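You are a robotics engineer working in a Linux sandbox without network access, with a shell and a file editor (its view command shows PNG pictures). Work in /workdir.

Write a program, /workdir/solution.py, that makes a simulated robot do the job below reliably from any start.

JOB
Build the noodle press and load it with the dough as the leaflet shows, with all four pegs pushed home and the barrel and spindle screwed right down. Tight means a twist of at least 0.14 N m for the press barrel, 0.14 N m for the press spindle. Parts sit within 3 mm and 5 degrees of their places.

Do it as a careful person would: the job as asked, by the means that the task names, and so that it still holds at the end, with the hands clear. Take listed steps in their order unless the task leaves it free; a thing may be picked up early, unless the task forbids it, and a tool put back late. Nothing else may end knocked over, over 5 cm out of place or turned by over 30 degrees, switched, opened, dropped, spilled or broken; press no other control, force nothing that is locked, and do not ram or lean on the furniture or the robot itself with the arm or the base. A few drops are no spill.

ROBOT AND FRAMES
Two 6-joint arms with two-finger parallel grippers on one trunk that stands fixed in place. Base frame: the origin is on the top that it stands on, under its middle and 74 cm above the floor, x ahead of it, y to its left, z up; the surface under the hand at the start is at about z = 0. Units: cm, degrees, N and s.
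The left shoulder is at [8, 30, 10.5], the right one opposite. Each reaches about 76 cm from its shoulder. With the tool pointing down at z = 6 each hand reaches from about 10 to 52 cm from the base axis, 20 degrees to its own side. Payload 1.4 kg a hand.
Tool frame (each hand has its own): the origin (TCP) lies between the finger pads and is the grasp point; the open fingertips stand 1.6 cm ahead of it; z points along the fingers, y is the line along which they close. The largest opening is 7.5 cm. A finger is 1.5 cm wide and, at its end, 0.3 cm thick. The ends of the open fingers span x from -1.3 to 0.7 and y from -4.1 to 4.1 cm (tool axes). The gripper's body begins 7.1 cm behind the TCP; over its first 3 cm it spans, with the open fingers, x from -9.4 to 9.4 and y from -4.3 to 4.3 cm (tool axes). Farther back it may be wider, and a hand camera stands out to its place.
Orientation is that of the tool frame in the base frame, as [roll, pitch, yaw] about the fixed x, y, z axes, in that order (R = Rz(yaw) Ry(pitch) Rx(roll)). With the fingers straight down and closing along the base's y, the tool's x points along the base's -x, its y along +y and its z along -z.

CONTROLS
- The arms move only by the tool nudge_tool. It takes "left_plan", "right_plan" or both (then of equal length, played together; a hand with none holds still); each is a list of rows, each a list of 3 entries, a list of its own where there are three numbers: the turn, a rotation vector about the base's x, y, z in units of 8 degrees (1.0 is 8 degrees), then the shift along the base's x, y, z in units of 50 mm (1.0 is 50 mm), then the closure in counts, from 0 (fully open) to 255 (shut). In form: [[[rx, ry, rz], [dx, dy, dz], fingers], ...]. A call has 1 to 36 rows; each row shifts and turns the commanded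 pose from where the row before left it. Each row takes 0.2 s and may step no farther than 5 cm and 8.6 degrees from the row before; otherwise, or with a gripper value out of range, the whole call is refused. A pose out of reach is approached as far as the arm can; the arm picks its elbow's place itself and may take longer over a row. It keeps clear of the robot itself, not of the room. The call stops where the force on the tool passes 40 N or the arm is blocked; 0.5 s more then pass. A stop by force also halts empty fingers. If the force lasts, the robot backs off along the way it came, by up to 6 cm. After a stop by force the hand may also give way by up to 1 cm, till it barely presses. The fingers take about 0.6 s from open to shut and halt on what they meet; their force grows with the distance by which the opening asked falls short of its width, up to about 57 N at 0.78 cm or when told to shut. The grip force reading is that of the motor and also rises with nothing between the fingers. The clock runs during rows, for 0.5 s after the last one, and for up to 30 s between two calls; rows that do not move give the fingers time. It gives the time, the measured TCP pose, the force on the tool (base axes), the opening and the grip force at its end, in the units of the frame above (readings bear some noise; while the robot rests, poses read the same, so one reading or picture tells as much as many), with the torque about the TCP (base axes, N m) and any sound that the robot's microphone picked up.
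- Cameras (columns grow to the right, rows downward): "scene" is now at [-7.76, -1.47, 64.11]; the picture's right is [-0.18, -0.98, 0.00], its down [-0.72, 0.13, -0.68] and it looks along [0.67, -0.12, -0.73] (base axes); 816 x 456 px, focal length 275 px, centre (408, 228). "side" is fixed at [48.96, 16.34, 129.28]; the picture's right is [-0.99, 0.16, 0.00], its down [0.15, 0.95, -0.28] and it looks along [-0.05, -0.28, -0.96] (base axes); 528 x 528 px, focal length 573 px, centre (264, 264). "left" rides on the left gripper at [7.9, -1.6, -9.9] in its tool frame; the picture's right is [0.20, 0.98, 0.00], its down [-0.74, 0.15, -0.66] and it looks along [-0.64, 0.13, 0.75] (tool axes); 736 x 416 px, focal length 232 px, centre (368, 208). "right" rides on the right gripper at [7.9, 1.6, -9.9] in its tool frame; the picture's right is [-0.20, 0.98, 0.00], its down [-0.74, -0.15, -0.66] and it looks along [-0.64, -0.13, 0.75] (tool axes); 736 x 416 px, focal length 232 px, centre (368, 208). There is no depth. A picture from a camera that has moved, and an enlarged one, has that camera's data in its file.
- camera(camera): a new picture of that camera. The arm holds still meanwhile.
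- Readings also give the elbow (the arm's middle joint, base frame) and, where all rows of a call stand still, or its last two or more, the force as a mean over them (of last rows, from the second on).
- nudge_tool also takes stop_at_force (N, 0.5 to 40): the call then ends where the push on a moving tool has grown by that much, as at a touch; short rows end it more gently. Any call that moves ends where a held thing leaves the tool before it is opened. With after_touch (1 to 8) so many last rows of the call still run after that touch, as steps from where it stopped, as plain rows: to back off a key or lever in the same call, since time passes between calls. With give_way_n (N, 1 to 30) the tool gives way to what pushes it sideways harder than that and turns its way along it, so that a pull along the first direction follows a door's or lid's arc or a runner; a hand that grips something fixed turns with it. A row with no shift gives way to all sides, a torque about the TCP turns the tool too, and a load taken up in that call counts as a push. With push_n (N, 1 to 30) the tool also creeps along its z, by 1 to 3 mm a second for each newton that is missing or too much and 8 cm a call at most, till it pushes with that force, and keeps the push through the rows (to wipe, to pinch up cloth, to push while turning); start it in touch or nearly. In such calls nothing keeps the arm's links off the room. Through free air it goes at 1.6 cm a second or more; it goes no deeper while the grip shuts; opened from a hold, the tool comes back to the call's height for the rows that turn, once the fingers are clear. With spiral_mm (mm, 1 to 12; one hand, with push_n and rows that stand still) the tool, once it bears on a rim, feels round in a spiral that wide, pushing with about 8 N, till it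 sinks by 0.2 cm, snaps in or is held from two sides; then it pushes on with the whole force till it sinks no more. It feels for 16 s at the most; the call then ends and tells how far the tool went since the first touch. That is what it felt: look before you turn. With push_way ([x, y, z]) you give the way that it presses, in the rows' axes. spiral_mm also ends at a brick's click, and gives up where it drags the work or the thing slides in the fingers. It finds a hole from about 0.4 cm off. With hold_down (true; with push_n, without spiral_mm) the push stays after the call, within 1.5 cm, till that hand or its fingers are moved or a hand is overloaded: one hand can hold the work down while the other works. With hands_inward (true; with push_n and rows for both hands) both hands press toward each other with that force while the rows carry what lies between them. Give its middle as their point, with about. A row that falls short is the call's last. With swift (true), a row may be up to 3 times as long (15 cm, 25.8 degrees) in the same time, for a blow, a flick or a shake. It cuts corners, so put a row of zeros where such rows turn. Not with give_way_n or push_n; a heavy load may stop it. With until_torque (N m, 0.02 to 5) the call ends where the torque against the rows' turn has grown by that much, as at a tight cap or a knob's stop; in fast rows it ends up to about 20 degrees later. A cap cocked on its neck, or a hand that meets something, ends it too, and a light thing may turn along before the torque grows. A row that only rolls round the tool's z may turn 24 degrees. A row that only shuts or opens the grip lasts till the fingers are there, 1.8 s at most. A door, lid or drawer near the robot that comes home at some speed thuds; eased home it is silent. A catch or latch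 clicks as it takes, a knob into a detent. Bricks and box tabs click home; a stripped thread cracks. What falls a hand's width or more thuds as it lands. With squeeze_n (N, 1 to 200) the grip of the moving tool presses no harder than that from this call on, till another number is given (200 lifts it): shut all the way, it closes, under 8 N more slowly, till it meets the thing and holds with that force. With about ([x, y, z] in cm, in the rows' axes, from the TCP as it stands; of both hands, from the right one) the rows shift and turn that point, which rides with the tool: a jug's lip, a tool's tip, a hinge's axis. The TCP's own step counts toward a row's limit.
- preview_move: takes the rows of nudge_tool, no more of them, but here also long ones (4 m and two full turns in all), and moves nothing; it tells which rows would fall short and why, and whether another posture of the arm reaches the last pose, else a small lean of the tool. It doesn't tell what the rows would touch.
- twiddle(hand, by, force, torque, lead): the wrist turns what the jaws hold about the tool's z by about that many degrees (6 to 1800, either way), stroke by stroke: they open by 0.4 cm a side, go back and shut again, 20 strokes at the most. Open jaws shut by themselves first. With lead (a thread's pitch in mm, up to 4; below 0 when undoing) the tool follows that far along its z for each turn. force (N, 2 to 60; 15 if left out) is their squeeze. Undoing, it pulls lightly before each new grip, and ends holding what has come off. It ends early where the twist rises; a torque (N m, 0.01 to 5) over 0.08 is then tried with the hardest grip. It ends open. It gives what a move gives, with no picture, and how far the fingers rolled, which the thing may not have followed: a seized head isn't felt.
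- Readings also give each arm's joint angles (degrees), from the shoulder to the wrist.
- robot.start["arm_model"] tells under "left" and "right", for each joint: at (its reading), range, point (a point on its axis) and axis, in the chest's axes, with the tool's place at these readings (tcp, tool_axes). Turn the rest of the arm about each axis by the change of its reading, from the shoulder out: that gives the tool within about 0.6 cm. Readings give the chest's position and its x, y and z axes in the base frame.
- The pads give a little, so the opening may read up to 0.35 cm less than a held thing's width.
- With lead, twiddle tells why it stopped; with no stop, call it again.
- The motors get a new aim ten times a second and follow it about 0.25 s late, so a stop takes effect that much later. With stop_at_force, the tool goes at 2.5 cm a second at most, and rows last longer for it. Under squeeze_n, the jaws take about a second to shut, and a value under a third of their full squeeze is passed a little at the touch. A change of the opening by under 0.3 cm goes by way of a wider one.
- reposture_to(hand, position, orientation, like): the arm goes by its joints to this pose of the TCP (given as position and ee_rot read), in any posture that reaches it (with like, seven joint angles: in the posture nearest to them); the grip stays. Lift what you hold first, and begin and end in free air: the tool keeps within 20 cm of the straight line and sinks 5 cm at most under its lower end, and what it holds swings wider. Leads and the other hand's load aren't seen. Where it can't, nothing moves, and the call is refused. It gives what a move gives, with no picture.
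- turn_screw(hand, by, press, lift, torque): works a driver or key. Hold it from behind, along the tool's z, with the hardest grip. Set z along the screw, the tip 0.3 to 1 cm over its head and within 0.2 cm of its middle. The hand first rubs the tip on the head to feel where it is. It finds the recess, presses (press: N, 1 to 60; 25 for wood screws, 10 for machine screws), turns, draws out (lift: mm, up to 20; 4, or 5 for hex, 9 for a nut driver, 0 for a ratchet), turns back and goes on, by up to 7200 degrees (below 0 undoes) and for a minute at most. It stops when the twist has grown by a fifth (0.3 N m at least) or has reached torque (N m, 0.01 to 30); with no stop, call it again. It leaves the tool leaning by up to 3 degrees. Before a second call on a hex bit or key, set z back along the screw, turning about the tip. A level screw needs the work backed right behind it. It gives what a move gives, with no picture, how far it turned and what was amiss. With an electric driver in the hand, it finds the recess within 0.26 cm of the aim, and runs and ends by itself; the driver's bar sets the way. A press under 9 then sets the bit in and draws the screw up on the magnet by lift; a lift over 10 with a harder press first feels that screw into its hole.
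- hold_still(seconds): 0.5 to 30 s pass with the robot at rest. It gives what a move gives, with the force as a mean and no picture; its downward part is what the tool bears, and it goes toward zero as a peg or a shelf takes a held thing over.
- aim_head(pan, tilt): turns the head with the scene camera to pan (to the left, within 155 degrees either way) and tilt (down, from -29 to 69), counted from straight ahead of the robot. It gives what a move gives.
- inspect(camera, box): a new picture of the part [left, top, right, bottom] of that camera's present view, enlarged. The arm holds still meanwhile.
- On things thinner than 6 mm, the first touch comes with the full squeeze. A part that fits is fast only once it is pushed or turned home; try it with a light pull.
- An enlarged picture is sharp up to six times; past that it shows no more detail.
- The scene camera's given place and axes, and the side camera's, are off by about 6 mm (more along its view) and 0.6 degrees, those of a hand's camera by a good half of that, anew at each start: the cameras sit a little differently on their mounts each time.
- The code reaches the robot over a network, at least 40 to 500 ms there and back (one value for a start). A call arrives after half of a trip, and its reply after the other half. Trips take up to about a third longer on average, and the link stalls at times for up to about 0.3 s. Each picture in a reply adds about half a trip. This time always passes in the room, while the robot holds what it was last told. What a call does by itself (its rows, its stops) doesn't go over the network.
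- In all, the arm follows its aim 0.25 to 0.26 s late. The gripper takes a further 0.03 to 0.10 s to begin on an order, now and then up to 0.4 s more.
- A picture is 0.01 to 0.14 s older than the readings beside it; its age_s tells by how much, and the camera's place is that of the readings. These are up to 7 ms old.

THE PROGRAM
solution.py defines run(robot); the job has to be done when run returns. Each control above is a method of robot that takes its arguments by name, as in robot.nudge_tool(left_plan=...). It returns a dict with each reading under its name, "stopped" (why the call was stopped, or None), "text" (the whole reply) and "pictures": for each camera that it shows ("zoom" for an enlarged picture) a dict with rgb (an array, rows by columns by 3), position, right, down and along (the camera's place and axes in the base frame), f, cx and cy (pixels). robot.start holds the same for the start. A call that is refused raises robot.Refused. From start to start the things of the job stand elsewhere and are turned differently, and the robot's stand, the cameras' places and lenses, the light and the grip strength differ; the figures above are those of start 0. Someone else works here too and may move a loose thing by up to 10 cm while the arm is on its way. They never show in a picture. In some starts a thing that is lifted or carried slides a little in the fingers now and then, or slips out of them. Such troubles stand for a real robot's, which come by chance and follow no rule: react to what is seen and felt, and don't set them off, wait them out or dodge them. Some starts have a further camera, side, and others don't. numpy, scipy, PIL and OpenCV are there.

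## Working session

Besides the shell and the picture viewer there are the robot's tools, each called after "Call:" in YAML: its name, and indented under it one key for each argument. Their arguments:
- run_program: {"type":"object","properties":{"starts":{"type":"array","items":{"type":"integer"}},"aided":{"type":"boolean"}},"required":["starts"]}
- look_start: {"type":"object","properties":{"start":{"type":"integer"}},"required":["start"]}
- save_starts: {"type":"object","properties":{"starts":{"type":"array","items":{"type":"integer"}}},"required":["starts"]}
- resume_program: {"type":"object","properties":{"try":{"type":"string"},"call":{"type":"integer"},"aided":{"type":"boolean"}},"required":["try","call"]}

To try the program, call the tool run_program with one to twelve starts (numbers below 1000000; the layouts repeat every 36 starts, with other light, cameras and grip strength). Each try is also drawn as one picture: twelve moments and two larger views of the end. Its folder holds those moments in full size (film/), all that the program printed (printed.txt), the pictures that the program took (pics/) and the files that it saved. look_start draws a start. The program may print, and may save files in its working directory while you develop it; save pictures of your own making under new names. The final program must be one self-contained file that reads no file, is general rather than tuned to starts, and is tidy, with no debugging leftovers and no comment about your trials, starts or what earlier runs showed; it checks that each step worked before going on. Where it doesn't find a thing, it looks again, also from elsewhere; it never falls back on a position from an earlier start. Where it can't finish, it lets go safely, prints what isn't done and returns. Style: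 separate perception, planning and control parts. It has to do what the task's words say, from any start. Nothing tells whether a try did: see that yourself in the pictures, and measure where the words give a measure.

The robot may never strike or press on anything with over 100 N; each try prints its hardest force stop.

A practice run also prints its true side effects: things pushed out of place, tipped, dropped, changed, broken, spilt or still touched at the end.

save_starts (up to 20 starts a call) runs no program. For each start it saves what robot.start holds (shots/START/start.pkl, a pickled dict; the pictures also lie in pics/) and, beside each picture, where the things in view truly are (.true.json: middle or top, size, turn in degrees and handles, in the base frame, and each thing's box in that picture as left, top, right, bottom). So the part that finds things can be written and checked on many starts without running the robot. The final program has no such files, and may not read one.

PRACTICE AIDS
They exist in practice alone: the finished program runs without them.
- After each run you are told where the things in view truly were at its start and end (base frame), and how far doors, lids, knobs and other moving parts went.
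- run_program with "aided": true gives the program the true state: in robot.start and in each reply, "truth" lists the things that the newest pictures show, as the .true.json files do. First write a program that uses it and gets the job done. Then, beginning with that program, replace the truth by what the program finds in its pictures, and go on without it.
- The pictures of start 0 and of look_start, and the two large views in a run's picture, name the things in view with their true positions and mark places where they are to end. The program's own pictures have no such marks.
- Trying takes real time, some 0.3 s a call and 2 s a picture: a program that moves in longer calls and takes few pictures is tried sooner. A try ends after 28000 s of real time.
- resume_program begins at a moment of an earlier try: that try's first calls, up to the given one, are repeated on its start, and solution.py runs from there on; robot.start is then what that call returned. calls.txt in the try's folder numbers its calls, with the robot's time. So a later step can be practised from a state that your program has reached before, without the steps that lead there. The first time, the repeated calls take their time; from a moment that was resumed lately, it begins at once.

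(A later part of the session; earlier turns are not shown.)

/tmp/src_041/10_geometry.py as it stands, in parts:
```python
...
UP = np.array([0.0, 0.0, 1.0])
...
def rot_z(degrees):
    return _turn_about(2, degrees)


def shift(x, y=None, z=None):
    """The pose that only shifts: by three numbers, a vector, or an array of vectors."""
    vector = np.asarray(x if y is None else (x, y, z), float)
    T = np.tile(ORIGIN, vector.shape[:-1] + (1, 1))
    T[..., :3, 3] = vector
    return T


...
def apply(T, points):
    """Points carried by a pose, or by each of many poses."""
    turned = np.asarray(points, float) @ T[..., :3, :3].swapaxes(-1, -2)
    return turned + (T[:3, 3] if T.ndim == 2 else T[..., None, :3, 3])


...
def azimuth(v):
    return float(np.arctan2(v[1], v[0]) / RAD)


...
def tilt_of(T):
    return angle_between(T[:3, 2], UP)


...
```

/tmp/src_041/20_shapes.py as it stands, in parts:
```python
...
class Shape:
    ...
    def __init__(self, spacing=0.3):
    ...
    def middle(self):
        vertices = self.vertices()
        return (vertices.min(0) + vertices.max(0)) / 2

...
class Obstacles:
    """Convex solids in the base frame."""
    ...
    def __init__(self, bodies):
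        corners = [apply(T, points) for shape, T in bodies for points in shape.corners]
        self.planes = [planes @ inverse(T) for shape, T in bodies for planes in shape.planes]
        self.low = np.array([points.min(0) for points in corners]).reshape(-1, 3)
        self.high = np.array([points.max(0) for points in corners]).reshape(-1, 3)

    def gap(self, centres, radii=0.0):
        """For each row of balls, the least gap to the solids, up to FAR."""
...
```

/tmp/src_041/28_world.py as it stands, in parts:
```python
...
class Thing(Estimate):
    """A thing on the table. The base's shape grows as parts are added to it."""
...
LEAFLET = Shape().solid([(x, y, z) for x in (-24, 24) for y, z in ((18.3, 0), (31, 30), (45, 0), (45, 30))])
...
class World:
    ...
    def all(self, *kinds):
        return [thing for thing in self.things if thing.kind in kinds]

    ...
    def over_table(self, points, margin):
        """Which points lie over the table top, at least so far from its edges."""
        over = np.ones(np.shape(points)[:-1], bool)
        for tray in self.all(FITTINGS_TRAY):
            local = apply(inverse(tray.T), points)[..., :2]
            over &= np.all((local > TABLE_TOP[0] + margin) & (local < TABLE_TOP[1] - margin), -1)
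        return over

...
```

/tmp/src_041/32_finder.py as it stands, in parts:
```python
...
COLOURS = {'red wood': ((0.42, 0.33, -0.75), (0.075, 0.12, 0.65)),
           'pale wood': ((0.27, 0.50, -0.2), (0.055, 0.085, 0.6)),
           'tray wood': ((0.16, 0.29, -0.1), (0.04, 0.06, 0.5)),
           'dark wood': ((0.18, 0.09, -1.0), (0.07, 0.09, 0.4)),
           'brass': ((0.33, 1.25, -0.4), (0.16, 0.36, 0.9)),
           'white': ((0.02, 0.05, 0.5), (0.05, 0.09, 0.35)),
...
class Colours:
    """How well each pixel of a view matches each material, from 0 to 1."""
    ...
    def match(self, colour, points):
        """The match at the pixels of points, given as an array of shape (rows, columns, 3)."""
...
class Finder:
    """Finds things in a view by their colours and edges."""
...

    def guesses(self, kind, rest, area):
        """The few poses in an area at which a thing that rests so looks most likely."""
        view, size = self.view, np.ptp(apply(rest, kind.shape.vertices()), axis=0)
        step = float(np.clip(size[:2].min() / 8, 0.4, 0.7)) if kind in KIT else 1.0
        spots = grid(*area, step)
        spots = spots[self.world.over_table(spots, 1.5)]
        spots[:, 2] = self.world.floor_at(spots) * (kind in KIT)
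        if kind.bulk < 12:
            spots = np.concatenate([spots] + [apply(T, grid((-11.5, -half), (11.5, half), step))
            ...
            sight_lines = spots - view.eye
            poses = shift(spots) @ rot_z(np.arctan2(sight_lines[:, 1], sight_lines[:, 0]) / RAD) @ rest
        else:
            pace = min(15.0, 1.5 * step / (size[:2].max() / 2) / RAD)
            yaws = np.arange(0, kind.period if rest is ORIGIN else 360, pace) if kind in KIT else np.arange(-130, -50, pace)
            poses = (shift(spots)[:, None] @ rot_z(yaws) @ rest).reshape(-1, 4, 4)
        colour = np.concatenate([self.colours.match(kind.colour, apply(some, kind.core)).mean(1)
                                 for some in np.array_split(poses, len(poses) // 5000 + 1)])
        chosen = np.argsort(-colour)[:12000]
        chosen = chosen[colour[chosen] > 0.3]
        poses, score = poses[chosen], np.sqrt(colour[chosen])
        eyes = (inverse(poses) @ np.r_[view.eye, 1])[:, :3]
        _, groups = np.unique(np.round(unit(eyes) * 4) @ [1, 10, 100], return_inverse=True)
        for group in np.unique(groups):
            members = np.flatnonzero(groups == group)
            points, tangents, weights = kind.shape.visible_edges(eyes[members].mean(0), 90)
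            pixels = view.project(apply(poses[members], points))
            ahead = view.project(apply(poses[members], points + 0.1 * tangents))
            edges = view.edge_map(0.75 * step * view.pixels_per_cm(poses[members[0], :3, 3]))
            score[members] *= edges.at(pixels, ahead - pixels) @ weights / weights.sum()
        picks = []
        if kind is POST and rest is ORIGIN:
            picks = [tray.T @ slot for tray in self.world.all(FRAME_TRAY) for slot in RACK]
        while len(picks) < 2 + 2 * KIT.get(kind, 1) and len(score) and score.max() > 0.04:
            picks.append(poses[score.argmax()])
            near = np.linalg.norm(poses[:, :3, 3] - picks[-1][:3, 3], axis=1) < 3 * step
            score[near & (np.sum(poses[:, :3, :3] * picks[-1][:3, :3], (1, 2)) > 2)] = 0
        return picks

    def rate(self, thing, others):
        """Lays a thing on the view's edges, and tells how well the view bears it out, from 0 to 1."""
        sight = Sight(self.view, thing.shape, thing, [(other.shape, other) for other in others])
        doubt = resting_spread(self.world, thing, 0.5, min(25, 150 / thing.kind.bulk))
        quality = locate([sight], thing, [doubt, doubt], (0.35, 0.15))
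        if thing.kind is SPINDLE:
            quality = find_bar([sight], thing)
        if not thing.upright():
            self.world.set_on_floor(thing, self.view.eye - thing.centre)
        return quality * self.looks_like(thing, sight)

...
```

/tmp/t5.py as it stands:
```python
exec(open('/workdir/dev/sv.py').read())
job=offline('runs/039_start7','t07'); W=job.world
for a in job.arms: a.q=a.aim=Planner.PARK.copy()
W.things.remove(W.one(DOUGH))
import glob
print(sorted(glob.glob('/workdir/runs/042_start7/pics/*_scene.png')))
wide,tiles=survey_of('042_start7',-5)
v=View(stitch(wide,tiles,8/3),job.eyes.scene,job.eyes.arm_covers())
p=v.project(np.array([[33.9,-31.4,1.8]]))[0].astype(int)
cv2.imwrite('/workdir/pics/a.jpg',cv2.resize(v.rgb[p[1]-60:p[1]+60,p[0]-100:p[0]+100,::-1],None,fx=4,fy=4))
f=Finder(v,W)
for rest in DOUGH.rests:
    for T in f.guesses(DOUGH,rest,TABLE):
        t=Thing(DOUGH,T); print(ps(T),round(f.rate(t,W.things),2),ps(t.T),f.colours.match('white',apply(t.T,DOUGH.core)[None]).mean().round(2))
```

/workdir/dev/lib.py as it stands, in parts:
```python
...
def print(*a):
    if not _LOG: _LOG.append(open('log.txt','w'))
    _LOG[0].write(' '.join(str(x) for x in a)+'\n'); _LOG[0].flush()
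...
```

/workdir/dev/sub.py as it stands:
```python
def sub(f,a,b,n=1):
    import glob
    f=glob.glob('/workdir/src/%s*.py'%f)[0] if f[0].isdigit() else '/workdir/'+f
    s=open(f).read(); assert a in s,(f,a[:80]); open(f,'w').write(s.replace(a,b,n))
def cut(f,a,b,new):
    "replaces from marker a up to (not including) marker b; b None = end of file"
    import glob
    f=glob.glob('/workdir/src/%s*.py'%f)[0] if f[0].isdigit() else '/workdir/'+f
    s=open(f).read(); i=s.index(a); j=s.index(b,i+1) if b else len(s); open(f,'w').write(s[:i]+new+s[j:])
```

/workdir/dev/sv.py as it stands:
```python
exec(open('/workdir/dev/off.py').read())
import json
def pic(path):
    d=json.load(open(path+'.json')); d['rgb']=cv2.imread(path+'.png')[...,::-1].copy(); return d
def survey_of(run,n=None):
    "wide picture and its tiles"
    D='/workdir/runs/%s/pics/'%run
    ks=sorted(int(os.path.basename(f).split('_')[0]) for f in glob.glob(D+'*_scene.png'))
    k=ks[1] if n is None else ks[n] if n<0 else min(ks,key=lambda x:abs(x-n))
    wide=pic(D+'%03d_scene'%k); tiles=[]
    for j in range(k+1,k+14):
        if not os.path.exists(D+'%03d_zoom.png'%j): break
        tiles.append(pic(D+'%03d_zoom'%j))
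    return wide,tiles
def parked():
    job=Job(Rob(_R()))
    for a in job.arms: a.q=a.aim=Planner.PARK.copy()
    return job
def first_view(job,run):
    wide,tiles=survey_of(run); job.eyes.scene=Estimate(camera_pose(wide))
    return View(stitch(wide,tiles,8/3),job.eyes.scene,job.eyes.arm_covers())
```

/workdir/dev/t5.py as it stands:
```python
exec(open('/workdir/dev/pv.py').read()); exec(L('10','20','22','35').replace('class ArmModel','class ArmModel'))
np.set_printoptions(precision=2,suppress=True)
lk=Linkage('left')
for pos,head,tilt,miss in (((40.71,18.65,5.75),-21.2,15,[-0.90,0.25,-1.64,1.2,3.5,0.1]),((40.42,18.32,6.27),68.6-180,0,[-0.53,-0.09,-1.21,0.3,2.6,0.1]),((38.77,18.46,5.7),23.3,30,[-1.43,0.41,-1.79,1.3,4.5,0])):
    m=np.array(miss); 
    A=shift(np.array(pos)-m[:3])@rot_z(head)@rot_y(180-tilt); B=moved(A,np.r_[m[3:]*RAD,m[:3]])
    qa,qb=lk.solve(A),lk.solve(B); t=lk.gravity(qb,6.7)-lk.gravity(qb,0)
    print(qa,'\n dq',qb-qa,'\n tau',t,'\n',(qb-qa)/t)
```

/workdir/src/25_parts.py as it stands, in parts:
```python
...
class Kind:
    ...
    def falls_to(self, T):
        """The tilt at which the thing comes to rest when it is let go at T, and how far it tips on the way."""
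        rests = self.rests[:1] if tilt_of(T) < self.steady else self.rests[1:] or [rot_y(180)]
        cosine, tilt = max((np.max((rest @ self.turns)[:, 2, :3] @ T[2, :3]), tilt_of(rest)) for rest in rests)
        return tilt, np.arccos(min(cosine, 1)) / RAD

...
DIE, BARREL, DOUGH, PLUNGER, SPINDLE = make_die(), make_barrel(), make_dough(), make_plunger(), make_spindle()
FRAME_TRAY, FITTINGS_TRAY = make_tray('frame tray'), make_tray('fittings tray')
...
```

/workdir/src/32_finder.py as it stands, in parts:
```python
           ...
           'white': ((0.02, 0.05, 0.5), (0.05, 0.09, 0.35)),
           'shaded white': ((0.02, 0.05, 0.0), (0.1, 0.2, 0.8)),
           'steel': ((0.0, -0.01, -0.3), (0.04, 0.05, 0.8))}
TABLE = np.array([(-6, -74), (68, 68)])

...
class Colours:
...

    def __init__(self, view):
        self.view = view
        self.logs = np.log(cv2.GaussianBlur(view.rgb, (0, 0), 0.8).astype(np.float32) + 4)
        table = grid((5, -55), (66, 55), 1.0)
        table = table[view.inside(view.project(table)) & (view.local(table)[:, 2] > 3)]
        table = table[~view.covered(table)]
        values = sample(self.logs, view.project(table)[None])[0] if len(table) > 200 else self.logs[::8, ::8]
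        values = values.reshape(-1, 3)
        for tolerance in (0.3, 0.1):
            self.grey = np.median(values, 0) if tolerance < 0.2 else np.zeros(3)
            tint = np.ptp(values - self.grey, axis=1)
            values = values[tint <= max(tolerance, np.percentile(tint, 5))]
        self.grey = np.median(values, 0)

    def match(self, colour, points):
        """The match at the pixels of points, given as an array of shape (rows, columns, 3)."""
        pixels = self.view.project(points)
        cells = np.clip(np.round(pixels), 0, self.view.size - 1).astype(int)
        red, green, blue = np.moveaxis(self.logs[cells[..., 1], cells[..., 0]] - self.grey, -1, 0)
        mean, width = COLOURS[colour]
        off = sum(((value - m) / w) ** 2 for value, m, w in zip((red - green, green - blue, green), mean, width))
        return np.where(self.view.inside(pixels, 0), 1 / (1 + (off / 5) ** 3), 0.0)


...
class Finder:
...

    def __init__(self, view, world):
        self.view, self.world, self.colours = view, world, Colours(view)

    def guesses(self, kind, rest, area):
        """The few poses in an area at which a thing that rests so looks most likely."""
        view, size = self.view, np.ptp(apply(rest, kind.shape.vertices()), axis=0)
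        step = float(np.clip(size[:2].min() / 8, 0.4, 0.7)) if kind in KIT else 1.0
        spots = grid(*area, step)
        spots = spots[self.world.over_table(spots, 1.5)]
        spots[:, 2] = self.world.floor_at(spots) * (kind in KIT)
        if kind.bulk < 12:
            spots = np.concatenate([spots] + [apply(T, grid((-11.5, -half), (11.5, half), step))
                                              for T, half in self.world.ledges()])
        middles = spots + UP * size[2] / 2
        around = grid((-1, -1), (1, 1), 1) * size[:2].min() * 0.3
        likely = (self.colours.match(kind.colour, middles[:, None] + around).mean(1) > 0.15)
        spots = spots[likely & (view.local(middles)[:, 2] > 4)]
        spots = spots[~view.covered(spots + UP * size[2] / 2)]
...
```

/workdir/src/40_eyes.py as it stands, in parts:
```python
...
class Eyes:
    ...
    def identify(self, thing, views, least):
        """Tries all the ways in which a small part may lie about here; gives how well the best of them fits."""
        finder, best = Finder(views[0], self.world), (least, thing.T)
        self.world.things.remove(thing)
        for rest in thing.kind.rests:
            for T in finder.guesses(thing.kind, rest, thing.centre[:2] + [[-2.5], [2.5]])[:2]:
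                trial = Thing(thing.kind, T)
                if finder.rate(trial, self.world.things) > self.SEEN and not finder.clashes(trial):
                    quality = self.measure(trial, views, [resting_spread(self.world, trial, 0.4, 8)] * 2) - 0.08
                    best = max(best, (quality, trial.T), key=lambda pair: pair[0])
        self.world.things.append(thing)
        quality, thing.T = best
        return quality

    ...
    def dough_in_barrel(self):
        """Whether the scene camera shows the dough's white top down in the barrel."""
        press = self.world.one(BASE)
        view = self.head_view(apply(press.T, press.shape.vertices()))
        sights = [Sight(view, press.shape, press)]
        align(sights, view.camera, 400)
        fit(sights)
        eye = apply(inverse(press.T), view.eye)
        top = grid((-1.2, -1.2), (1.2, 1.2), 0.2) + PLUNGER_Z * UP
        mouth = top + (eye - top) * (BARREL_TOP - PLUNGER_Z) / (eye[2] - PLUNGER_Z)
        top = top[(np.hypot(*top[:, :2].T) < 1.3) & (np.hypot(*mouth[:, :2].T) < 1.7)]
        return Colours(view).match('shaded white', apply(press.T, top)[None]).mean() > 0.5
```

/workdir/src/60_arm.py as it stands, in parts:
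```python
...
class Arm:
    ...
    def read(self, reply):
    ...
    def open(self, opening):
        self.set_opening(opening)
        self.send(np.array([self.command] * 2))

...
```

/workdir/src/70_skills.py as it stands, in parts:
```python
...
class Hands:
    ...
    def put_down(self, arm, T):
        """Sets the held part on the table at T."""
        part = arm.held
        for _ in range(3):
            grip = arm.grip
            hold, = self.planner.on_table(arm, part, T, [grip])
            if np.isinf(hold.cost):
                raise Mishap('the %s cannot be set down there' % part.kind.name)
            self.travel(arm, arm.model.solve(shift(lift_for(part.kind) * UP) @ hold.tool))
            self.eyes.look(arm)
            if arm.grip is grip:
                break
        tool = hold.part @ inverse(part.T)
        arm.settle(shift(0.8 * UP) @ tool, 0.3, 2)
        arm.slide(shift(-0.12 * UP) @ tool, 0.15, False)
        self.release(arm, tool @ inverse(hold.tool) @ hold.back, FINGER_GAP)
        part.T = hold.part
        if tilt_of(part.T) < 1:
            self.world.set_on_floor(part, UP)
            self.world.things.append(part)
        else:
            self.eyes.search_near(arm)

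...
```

View /workdir/pics/a.jpg

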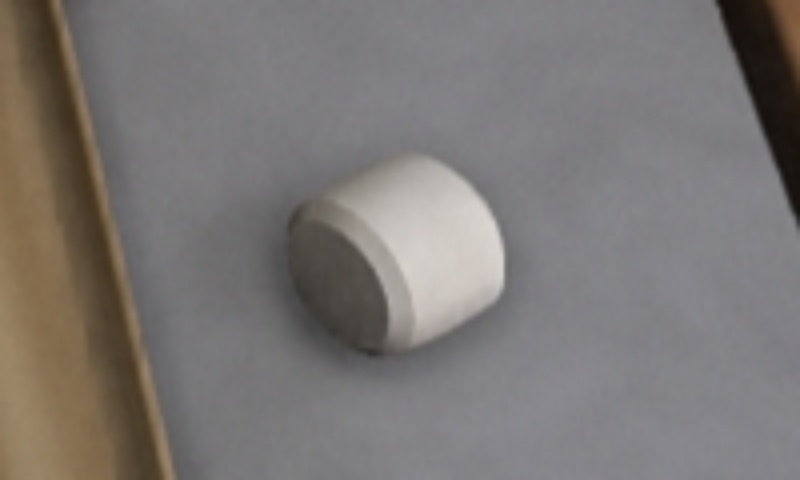

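```bash
cd /workdir; export OMP_NUM_THREADS=1; cat > /tmp/e.py <<'E'
exec(open('/workdir/dev/sub.py').read())
sub('32',"""        spots = spots[self.world.over_table(spots, 1.5)]
""","""        leaflet = Obstacles([(LEAFLET, tray.T) for tray in self.world.all(FITTINGS_TRAY)])
        spots = spots[self.world.over_table(spots, 1.5) & (leaflet.gap(spots[:, None] + 3 * UP) > -0.8)]
""")
sub('32',"""           'shaded white': ((0.02, 0.05, 0.0), (0.1, 0.2, 0.8)),
""","")
sub('32',"""TABLE = np.array(""","""SHADED_COLOURS = dict(COLOURS, white=((0.02, 0.05, 0.0), (0.1, 0.2, 0.8)))      # the table passes for this white
TABLE = np.array(""")
sub('32',"""    def __init__(self, view):
        self.view = view
        self.logs""","""    def __init__(self, view, colours):
        self.view, self.colours = view, colours
        self.logs""")
sub('32',"mean, width = COLOURS[colour]","mean, width = self.colours[colour]")
sub('32',"""    def __init__(self, view, world):
        self.view, self.world, self.colours = view, world, Colours(view)""","""    def __init__(self, view, world, colours=COLOURS):
        self.view, self.world, self.colours = view, world, Colours(view, colours)""")
sub('40',"Colours(view).match('shaded white',","Colours(view, SHADED_COLOURS).match('white',")
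sub('40',"finder, best = Finder(views[0], self.world), (least","finder, best = Finder(views[0], self.world, SHADED_COLOURS), (least")
sub('70',"""        if tilt_of(part.T) < 1:
""","""        if part.kind.falls_to(part.T)[1] < 5:
""")
E
python /tmp/e.py; sed -n '/^class Obstacles/,$p' src/20_shapes.py; python /tmp/t5.py | tail -8
```

```text
class Obstacles:
    """Convex solids in the base frame."""
    FAR = 3.0

    def __init__(self, bodies):
        corners = [apply(T, points) for shape, T in bodies for points in shape.corners]
        self.planes = [planes @ inverse(T) for shape, T in bodies for planes in shape.planes]
        self.low = np.array([points.min(0) for points in corners]).reshape(-1, 3)
        self.high = np.array([points.max(0) for points in corners]).reshape(-1, 3)

    def gap(self, centres, radii=0.0):
        """For each row of balls, the least gap to the solids, up to FAR."""
        gaps = np.full(len(centres), self.FAR)
        reach = self.FAR + np.max(radii)
        low, high = centres.min(1) - reach, centres.max(1) + reach
        near = np.all((low[:, None] < self.high) & (high[:, None] > self.low), -1)
        for k in np.flatnonzero(near.any(0)):
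            rows, planes = near[:, k], self.planes[k].astype(np.float32)
            points = centres[rows].astype(np.float32)
            outside = (planes[:, :3] @ points.reshape(-1, 3).T + planes[:, 3:]).max(0).reshape(len(points), -1)
            gaps[rows] = np.minimum(gaps[rows], (outside - radii).min(1))
        return gaps
(33.60 -31.25 0.00 y-36.5 t0.0) 0.39 (33.57 -31.26 0.01 y-36.5 t0.0) 0.91
(53.40 -17.30 0.00 y-15.6 t0.0) 0.43 (53.55 -17.14 -0.00 y-15.6 t0.0) 0.97
(48.90 22.75 0.00 y21.6 t0.0) 0.24 (49.05 22.71 0.00 y21.6 t0.0) 0.75
(1.20 -37.10 0.00 y-75.2 t0.0) 0.21 (1.22 -37.17 0.00 y-75.2 t0.0) 0.95
(53.56 -15.85 1.80 y-105.0 t90.0) 0.44 (53.07 -15.72 1.80 y-130.6 t89.6) 1.0
(52.84 -18.95 1.80 y75.0 t90.0) 0.43 (53.01 -18.50 2.01 y-88.0 t95.0) 1.0
(35.79 -33.79 1.80 y135.0 t90.0) 0.3 (35.80 -33.61 1.78 y70.5 t87.5) 1.0
(35.00 -32.40 1.80 y180.0 t90.0) 0.43 (34.74 -31.38 2.10 y-29.7 t97.3) 0.89
```

```bash
cd /workdir; export OMP_NUM_THREADS=1; cat >> /tmp/t5.py <<'E'
print()
for colours in (COLOURS,SHADED_COLOURS):
  f=Finder(v,W,colours)
  for T in f.guesses(DOUGH,DOUGH.rests[1],np.array([(31,-34),(37,-28)])):
    t=Thing(DOUGH,T); c=t.centre; print(c,azimuth(T[:3,2]).round(),round(f.rate(t,W.things),2),t.centre,azimuth(t.T[:3,2]).round(),f.colours.match('white',apply(t.T,DOUGH.core)[None]).mean().round(2))
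f=Finder(v,W)
for y in range(0,180,30):
    t=Thing(DOUGH,shift(33.8,-31.2,0)@rot_z(y)@DOUGH.rests[1]); print(y,round(f.rate(t,W.things),2),t.centre,azimuth(t.T[:3,2]).round(),f.colours.match('white',apply(t.T,DOUGH.core)[None]).mean().round(2))
E
python /tmp/t5.py | tail -15; sed -n '/^class Shape/,/^class Obstacles/p' src/20_shapes.py
```

```text
['/workdir/runs/042_start7/pics/597_scene.png', '/workdir/runs/042_start7/pics/625_scene.png', '/workdir/runs/042_start7/pics/636_scene.png', '/workdir/runs/042_start7/pics/668_scene.png', '/workdir/runs/042_start7/pics/679_scene.png', '/workdir/runs/042_start7/pics/707_scene.png', '/workdir/runs/042_start7/pics/718_scene.png', '/workdir/runs/042_start7/pics/771_scene.png', '/workdir/runs/042_start7/pics/782_scene.png']
(33.60 -31.25 0.00 y-36.5 t0.0) 0.39 (33.57 -31.26 0.01 y-36.5 t0.0) 0.91
(53.40 -17.30 0.00 y-15.6 t0.0) 0.43 (53.55 -17.14 -0.00 y-15.6 t0.0) 0.97
(48.90 22.75 0.00 y21.6 t0.0) 0.24 (49.05 22.71 0.00 y21.6 t0.0) 0.75
(1.20 -37.10 0.00 y-75.2 t0.0) 0.21 (1.22 -37.17 0.00 y-75.2 t0.0) 0.95
(53.56 -15.85 1.80 y-105.0 t90.0) 0.44 (53.07 -15.72 1.80 y-130.6 t89.6) 1.0
(52.84 -18.95 1.80 y75.0 t90.0) 0.43 (53.01 -18.50 2.01 y-88.0 t95.0) 1.0
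(35.79 -33.79 1.80 y135.0 t90.0) 0.3 (35.80 -33.61 1.78 y70.5 t87.5) 1.0
(35.00 -32.40 1.80 y180.0 t90.0) 0.43 (34.74 -31.38 2.10 y-29.7 t97.3) 0.89

class Shape:
    """A rigid thing: convex solids, and the edges that a camera sees on it."""

    def __init__(self, spacing=0.3):
        self.spacing = spacing
        self.corners = []          # vertices of each convex solid
        self.planes = []           # its faces as rows (normal, offset)
        self.points = np.zeros((0, 3))
        self.tangents = np.zeros((0, 3))
        self.weights = np.zeros(0)
        self.cones = []            # (frame, r0, z0, r1, z1, spacing): their outlines depend on the view
        self._bounds = []

    def solid(self, corners):
        corners = np.asarray(corners, float)
        self.corners.append(corners)
        self.planes.append(np.unique(np.round(ConvexHull(corners).equations, 5), axis=0))
        return self

    def block(self, low, high):
        return self.solid(list(itertools.product(*zip(low, high))))

    def _stack(self, rims, heights):
        """One solid for each run of rims between two steps."""
        cuts = [0] + [k + 1 for k in range(len(rims) - 1) if heights[k + 1] == heights[k]] + [len(rims)]
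        for a, b in zip(cuts, cuts[1:]):
            self.solid(np.concatenate(rims[a:b]))

    def mark(self, points, tangents, weight):
        points = np.asarray(points, float)
        self.points = np.r_[self.points, points]
        self.tangents = np.r_[self.tangents, np.broadcast_to(tangents, points.shape)]
        self.weights = np.r_[self.weights, np.full(len(points), weight)]

    def line(self, a, b, weight=1.0):
        a, b = np.asarray(a, float), np.asarray(b, float)
        if length(b - a) > 0.2:
            count = int(np.ceil(np.clip(length(b - a) / self.spacing, 1, 30)))
            self.mark(a + np.outer((np.arange(count) + 0.5) / count, b - a), unit(b - a), weight)

    def loop(self, corners, weight=1.0):
        for a, b in zip(corners, np.roll(corners, -1, axis=0)):
            self.line(a, b, weight)

    def ring(self, radius, z, weight=1.0, frame=ORIGIN):
        count = int(np.clip(2 * np.pi * radius / self.spacing, 16, 80))
        angle = np.arange(count) * 2 * np.pi / count
        c, s = np.cos(angle), np.sin(angle)
        self.mark(apply(frame, np.c_[radius * c, radius * s, np.full(count, z)]),
                  np.c_[-s, c, 0 * c] @ frame[:3, :3].T, weight)

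    def loft(self, sections, frame=ORIGIN, weight=1.0):
        """A square bar from sections (z, half width along x, half width along y)."""
        rims = [apply(frame, rectangle(hx, hy, z)) for z, hx, hy in sections]
        for k, rim in enumerate(rims):
            near = [sections[n] for n in (k - 1, k + 1) if 0 <= n < len(sections)]
            for side in range(4):
                across = 2 if side % 2 == 0 else 1
                flush = len(near) == 2 and all(n[across] == sections[k][across] for n in near)
                if not flush:
                    self.line(rim[side], rim[(side + 1) % 4], weight * (1.0 if len(near) == 1 else 0.4))
        for lower, upper in zip(rims, rims[1:]):
            for a, b in zip(lower, upper):
                self.line(a, b, weight)
        self._stack(rims, [section[0] for section in sections])
        return self

    def lathe(self, profile, frame=ORIGIN):
        """A turned body from profile points (radius, z, weight of the ring there)."""
        circle = rot_z(np.arange(16) * 22.5)[:, :3, 0]
        for radius, z, weight in profile:
            if weight:
                self.ring(radius, z, weight, frame)
        for (r0, z0, _), (r1, z1, _) in zip(profile, profile[1:]):
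            if z1 - z0 > 0.35:
                self.cones.append((frame, r0, z0, r1, z1, self.spacing))
        self._stack([apply(frame, circle * r + UP * z) for r, z, _ in profile], [p[1] for p in profile])
        return self

    def joined(self, other, T):
        """A new shape of this one and another that stands in it at T."""
        both, back = Shape(), inverse(T)
        both.corners = self.corners + [apply(T, corners) for corners in other.corners]
        both.planes = self.planes + [planes @ back for planes in other.planes]
        both.points = np.r_[self.points, apply(T, other.points)]
        both.tangents = np.r_[self.tangents, other.tangents @ T[:3, :3].T]
        both.weights = np.r_[self.weights, other.weights]
        both.cones = self.cones + [(T @ cone[0],) + cone[1:] for cone in other.cones]
        return both

    def edges(self, eye):
        """Points, tangents and weights of the edges and outlines for an eye in the shape's frame."""
        points, tangents, weights = [self.points], [self.tangents], [self.weights]
        for frame, r0, z0, r1, z1, spacing in self.cones:
            e = apply(inverse(frame), eye)
            cosine = (r0 + (r1 - r0) / (z1 - z0) * (e[2] - z0)) / max(length(e[:2]), 1e-6)
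            if abs(cosine) < 0.98:
                count = int(np.ceil(np.hypot(z1 - z0, r1 - r0) / spacing))
                for side in (-1, 1):
                    angle = np.arctan2(e[1], e[0]) + side * np.arccos(cosine)
                    out = np.array([np.cos(angle), np.sin(angle), 0])
                    a, b = apply(frame, [out * r0 + UP * z0, out * r1 + UP * z1])
                    points.append(a + np.outer((np.arange(count) + 0.5) / count, b - a))
                    tangents.append(np.tile(unit(b - a), (count, 1)))
                    weights.append(np.ones(count))
        return np.concatenate(points), np.concatenate(tangents), np.concatenate(weights)

    def on_outline(self, eye, points, tangents):
        side = 0.06 * unit(np.cross(tangents, points - eye))
        left, right = (self.hides(eye, eye + 3 * (points + s * side - eye), 0.0) for s in (1, -1))
        return left != right

    def visible_edges(self, eye, count):
        """About count edge points that the eye sees; those of the outline weigh most."""
        points, tangents, weights = self.edges(eye)
        seen = np.flatnonzero(~self.hides(eye, points))
        seen = seen[::len(seen) // count + 1]
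        points, tangents = points[seen], tangents[seen]
        return points, tangents, np.where(self.on_outline(eye, points, tangents), 1.0, 0.6 * weights[seen])

    def hides(self, eye, points, grow=-0.02):
        """Which points lie behind the shape for this eye; all in the shape's frame."""
        hidden = np.zeros(len(points), bool)
        rays = points - eye
        heading = unit(rays)
        for planes, (centre, radius) in zip(self.planes, self.bounds()):
            aside = (centre - eye) @ (centre - eye) - (heading @ (centre - eye)) ** 2
            near = np.flatnonzero(aside < (radius + 2 * abs(grow)) ** 2)
            if len(near):
                start = planes[:, :3] @ eye + planes[:, 3] - grow
                rate = rays[near] @ planes[:, :3].T
                with np.errstate(divide='ignore', invalid='ignore'):
                    cross = -start / rate
                enter = np.where(rate < 0, cross, 0).max(1)
                leave = np.where(rate >= 0, cross, 1).min(1)
                hidden[near] |= np.maximum(enter, 0) < np.minimum(leave, 1)
        return hidden

    def bounds(self):
        """A ball round each solid."""
        for corners in self.corners[len(self._bounds):]:
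            centre = (corners.min(0) + corners.max(0)) / 2
            self._bounds.append((centre, np.linalg.norm(corners - centre, axis=1).max()))
        return self._bounds

    def vertices(self):
        return np.concatenate(self.corners)

    def middle(self):
        vertices = self.vertices()
        return (vertices.min(0) + vertices.max(0)) / 2

    def skin(self, spacing):
        """Evenly spread points on the edges and faces, to test the shape against others."""
        pool = [self.vertices(), self.points, self.core(400, 1.0)]
        kept = []
        for point in np.concatenate(pool):
            if not kept or np.linalg.norm(np.array(kept) - point, axis=1).min() > spacing:
                kept.append(point)
        return np.array(kept)

    def core(self, count, size=0.75):
        """Points inside the solids, each shrunk to this size."""
        random = np.random.default_rng(0)
        areas = np.array([ConvexHull(corners).area for corners in self.corners])
        points = []
        for corners, share in zip(self.corners, areas / areas.sum()):
            a, b = corners[random.integers(len(corners), size=(2, int(count * share) + 1))]
            mixed = a + (b - a) * random.random((len(a), 1))
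            points.append(corners.mean(0) + size * (mixed - corners.mean(0)))
        return np.concatenate(points)


class Obstacles:Traceback (most recent call last):
  File "/tmp/t5.py", line 19, in <module>
    t=Thing(DOUGH,T); c=t.centre; print(c,azimuth(T[:3,2]).round(),round(f.rate(t,W.things),2),t.centre,azimuth(t.T[:3,2]).round(),f.colours.match('white',apply(t.T,DOUGH.core)[None]).mean().round(2))
                                          ^^^^^^^^^^^^^^^^^^^^^^
AttributeError: 'float' object has no attribute 'round'
```

```bash
cd /workdir; export OMP_NUM_THREADS=1; sed -i 's/azimuth(T\[:3,2\]).round()/round(azimuth(T[:3,2]))/; s/azimuth(t.T\[:3,2\]).round()/round(azimuth(t.T[:3,2]))/' /tmp/t5.py; python /tmp/t5.py | tail -15
```

```text
[ 33.4 -30.8   1.8] 120 0.77 [ 33.56 -31.1    1.84] 118 0.89
[ 33.4 -30.8   1.8] -60 0.77 [ 33.57 -31.1    1.84] -62 0.86
[ 33.4 -31.2   1.8] 30 0.54 [ 33.5  -31.16   1.89] 26 0.91
[ 33.  -31.2   1.8] -30 0.67 [ 33.57 -31.14   1.78] -58 0.87
[ 33.4 -30.8   1.8] 120 0.77 [ 33.56 -31.1    1.84] 118 1.0
[ 33.4 -30.8   1.8] -60 0.77 [ 33.57 -31.1    1.84] -62 1.0
[ 33.  -31.2   1.8] -30 0.67 [ 33.57 -31.14   1.78] -58 1.0
[ 33.4 -31.2   1.8] 30 0.54 [ 33.5  -31.16   1.89] 26 1.0
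0 0.54 [ 33.47 -31.03   1.96] 17 0.87
30 0.54 [ 33.5  -31.14   1.88] 26 0.91
60 0.58 [ 33.58 -31.1    1.86] 106 0.89
90 0.75 [ 33.58 -31.12   1.82] 116 0.89
120 0.76 [ 33.58 -31.11   1.83] 117 0.89
150 0.7 [ 33.56 -31.1    1.85] 119 0.89
```

```bash
cd /workdir; export OMP_NUM_THREADS=1; sed -i 's/np.argsort(-colour)\[:12000\]/np.argsort(-colour)[:50000]/' src/32_finder.py; time python /tmp/t5.py | sed -n '2,9p'; cat /tmp/t1.py | head -30
```

```text
(33.60 -31.25 0.00 y-36.5 t0.0) 0.39 (33.57 -31.26 0.01 y-36.5 t0.0) 0.91
(53.40 -17.30 0.00 y-15.6 t0.0) 0.43 (53.55 -17.14 -0.00 y-15.6 t0.0) 0.97
(48.90 22.75 0.00 y21.6 t0.0) 0.24 (49.05 22.71 0.00 y21.6 t0.0) 0.75
(1.20 -37.10 0.00 y-75.2 t0.0) 0.21 (1.22 -37.17 0.00 y-75.2 t0.0) 0.95
(52.84 -18.95 1.80 y75.0 t90.0) 0.43 (53.01 -18.50 2.01 y-88.0 t95.0) 1.0
(53.16 -15.85 1.80 y-105.0 t90.0) 0.44 (53.04 -15.74 1.78 y-86.4 t87.1) 1.0
(51.80 -17.20 1.80 y0.0 t90.0) 0.43 (51.84 -17.38 1.93 y-164.6 t93.1) 1.0
(15.59 -33.90 1.80 y30.0 t90.0) 0.27 (15.68 -34.04 1.80 y21.9 t89.6) 0.97
exec(open('/workdir/dev/sv.py').read())
def show(job,sp):
    gs=SPINDLE.rescue_grips(sp.T)
    for a in job.arms:
        print(a.side,[('w%.1f'%h.grip.width,'%.0f'%(180-tilt_of(h.grip.pose)),'%.1f'%h.cost,'%.1f'%spare_height(h.grip.pose,0)) for h in job.planner.on_table(a,sp,sp.T,gs) if np.isfinite(h.cost)],len(gs),sum(g.width>4 for g in gs))
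ims=[]
for run in ('038_start9','038_start17'):
    job=offline('runs/'+run,'t12'); W=job.world; W.things.remove(W.one(SPINDLE))
    for a in job.arms: a.q=a.aim=Planner.PARK.copy()
    wide,tiles=survey_of(run,-1); v=View(stitch(wide,tiles,8/3),job.eyes.scene,job.eyes.arm_covers())
    Finder(v,W).find(W.missing()); sp=W.one(SPINDLE); print(sp.centre,sp.T[:3,0]); show(job,sp)
    m=job.planner.move_to_seat(LEAFLET_ORDER[-1])
    s=Sight(v,sp.shape,sp); s.trace(); c=v.project(sp.centre).astype(int); im=cv2.resize(v.rgb[c[1]-60:c[1]+60,c[0]-70:c[0]+70],None,fx=4,fy=4,interpolation=cv2.INTER_CUBIC)
    for p in (s.pixels-c+[70,60]+.5)*4: cv2.circle(im,(int(p[0]),int(p[1])),1,(0,255,0),-1)
    ims.append(im)
cv2.imwrite('/workdir/pics/a.jpg',np.concatenate(ims,1)[...,::-1])
real	0m3.705s
user	0m3.522s
sys	0m0.184s
```

```bash
cd /workdir; export OMP_NUM_THREADS=1; cat > /tmp/t6.py <<'E'
exec(open('/tmp/t5.py').read().split("f=Finder(v,W)")[0])
import inspect,textwrap
src=open('/workdir/src/32_finder.py').read()
code=textwrap.dedent(src[src.index("    def guesses"):src.index("    def rate(")]).replace("    picks = []\n","    picks = []\n    global DBG; DBG=poses,score.copy(),colour\n")
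exec(code); f=Finder(v,W)
for area in (TABLE,np.array([(31,-34),(37,-28)])):
    guesses(f,DOUGH,DOUGH.rests[1],area); poses,score,colour=DBG
    c=apply(poses,DOUGH.shape.middle()[None])[:,0]; near=np.linalg.norm(c-[33.56,-31.1,1.8],axis=1)<0.6
    print(len(colour),len(poses),near.sum(),np.sort(score[near])[-5:],np.sort(score)[-5:],np.sort(colour)[-len(poses)])
E
python /tmp/t6.py | tail -2
```

```text
604200 50000 8 [0.16 0.17 0.17 0.18 0.19] [0.2  0.21 0.21 0.21 0.21] 0.9652115
16656 11700 168 [0.28 0.29 0.29 0.29 0.3 ] [0.28 0.29 0.29 0.29 0.3 ] 0.30000392
```

```bash
cd /workdir; export OMP_NUM_THREADS=1; cat > /tmp/e.py <<'E'
exec(open('/workdir/dev/sub.py').read())
sub('32',"""        chosen = np.argsort(-colour)[:50000]
""","""        beside = spots[:, None] + UP * size[2] / 2 + 0.8 * kind.bulk * rot_z(np.arange(0, 360, 45))[:, :3, 0]
        beside = self.colours.match(kind.colour, beside).mean(1).repeat(len(poses) // max(len(spots), 1))
        chosen = np.argsort((kind.bulk < 12) * 0.5 * beside - colour)[:12000]
""")
E
python /tmp/e.py; python /tmp/t5.py | sed -n '2,9p'; ls dev; cat dev/ft.py 2>/dev/null | head -40
```

```text
(33.60 -31.25 0.00 y-36.5 t0.0) 0.39 (33.57 -31.26 0.01 y-36.5 t0.0) 0.91
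(53.40 -17.30 0.00 y-15.6 t0.0) 0.43 (53.55 -17.14 -0.00 y-15.6 t0.0) 0.97
(48.90 22.75 0.00 y21.6 t0.0) 0.24 (49.05 22.71 0.00 y21.6 t0.0) 0.75
(1.20 -37.10 0.00 y-75.2 t0.0) 0.21 (1.22 -37.17 0.00 y-75.2 t0.0) 0.95
(53.56 -15.85 1.80 y-105.0 t90.0) 0.44 (53.07 -15.72 1.80 y-130.6 t89.6) 1.0
(43.20 3.00 1.80 y-90.0 t90.0) 0.43 (42.94 2.95 1.79 y-92.2 t89.0) 0.85
(42.80 0.20 1.80 y90.0 t90.0) 0.44 (42.18 0.14 1.82 y-96.5 t90.5) 0.88
(51.80 -17.20 1.80 y0.0 t90.0) 0.43 (51.84 -17.38 1.93 y-164.6 t93.1) 1.0
armdata.pkl
b.sh
det.py
det2.py
dry.py
dry2.py
dry3.py
e1.py
e2.py
e3.py
e4.py
e_dough.py
f1.py
f2.py
f3.py
f4.py
f5.py
f6.py
f7.py
f8.py
f9.py
harness.py
inject.py
k.py
kin.py
l.sh
lib.py
m1.py
m2.py
m3.py
maps.py
mk.sh
off.py
pano.py
pfit.py
pv.py
r1.py
r2.py
r3.py
r4.py
r5.py
sheet.py
site.py
sub.py
sv.py
t1.py
t2.py
t3.py
t4.py
t5.py
t6.py
t7.py
```

```bash
cd /workdir; ls; wc -l src/*.py; cat dev/b.sh; cat dev/r1.py; ls runs | tail -5
```

```text
dev
old
pics
runs
shots
solution.py
src
start0
   155 src/10_geometry.py
   205 src/20_shapes.py
   140 src/22_hand.py
   328 src/25_parts.py
   145 src/28_world.py
   281 src/30_fit.py
   201 src/32_finder.py
    74 src/35_calibration.py
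   301 src/40_eyes.py
   218 src/50_room.py
    97 src/52_holds.py
   353 src/54_planner.py
   193 src/60_arm.py
   186 src/70_skills.py
   427 src/80_job.py
    11 src/90_run.py
  3315 total
#!/bin/sh
# builds solution.py from src, the harness and a dev script
cd /workdir; cat src/*.py dev/harness.py "$@" > solution.py; python -c "import ast;ast.parse(open('/workdir/solution.py').read())"
Job.TRIES=7
def _id(seat): return LEAFLET_ORDER.index(seat)
wrapm(Builder,'fit_part',lambda s,r,dt,seat: dump(s,'s%02d'%_id(seat)))
for _n in ('push_home','screw_down'): wrapm(Builder,_n,lambda s,r,dt,seat: dump(s,'t%02d'%_id(seat)))
def run(robot):
    job=Job(Rob(robot))
    try:
        at=resume(job)
        if not at:
            job.get_ready(); dump(job,'ready'); at='ready'
        if at=='ready':
            job.insist(job.place_base); dump(job,'base')
        job.planner.reserved=job.planner.site[None]
        done=len(job.world.seated)
        if at[0]=='s' and (LEAFLET_ORDER[done-1].kind is PEG or LEAFLET_ORDER[done-1].kind in TURNING_GRIPS): done-=1
        job.steps_left=LEAFLET_ORDER[done:]
        job.assemble(); job.withdraw(); log('DONE'); print('DONE')
    except Exception: log(_tb.format_exc()); print(_tb.format_exc()[-100:])
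040_start23
040_start24
040_start25
041_start21
042_start7
```

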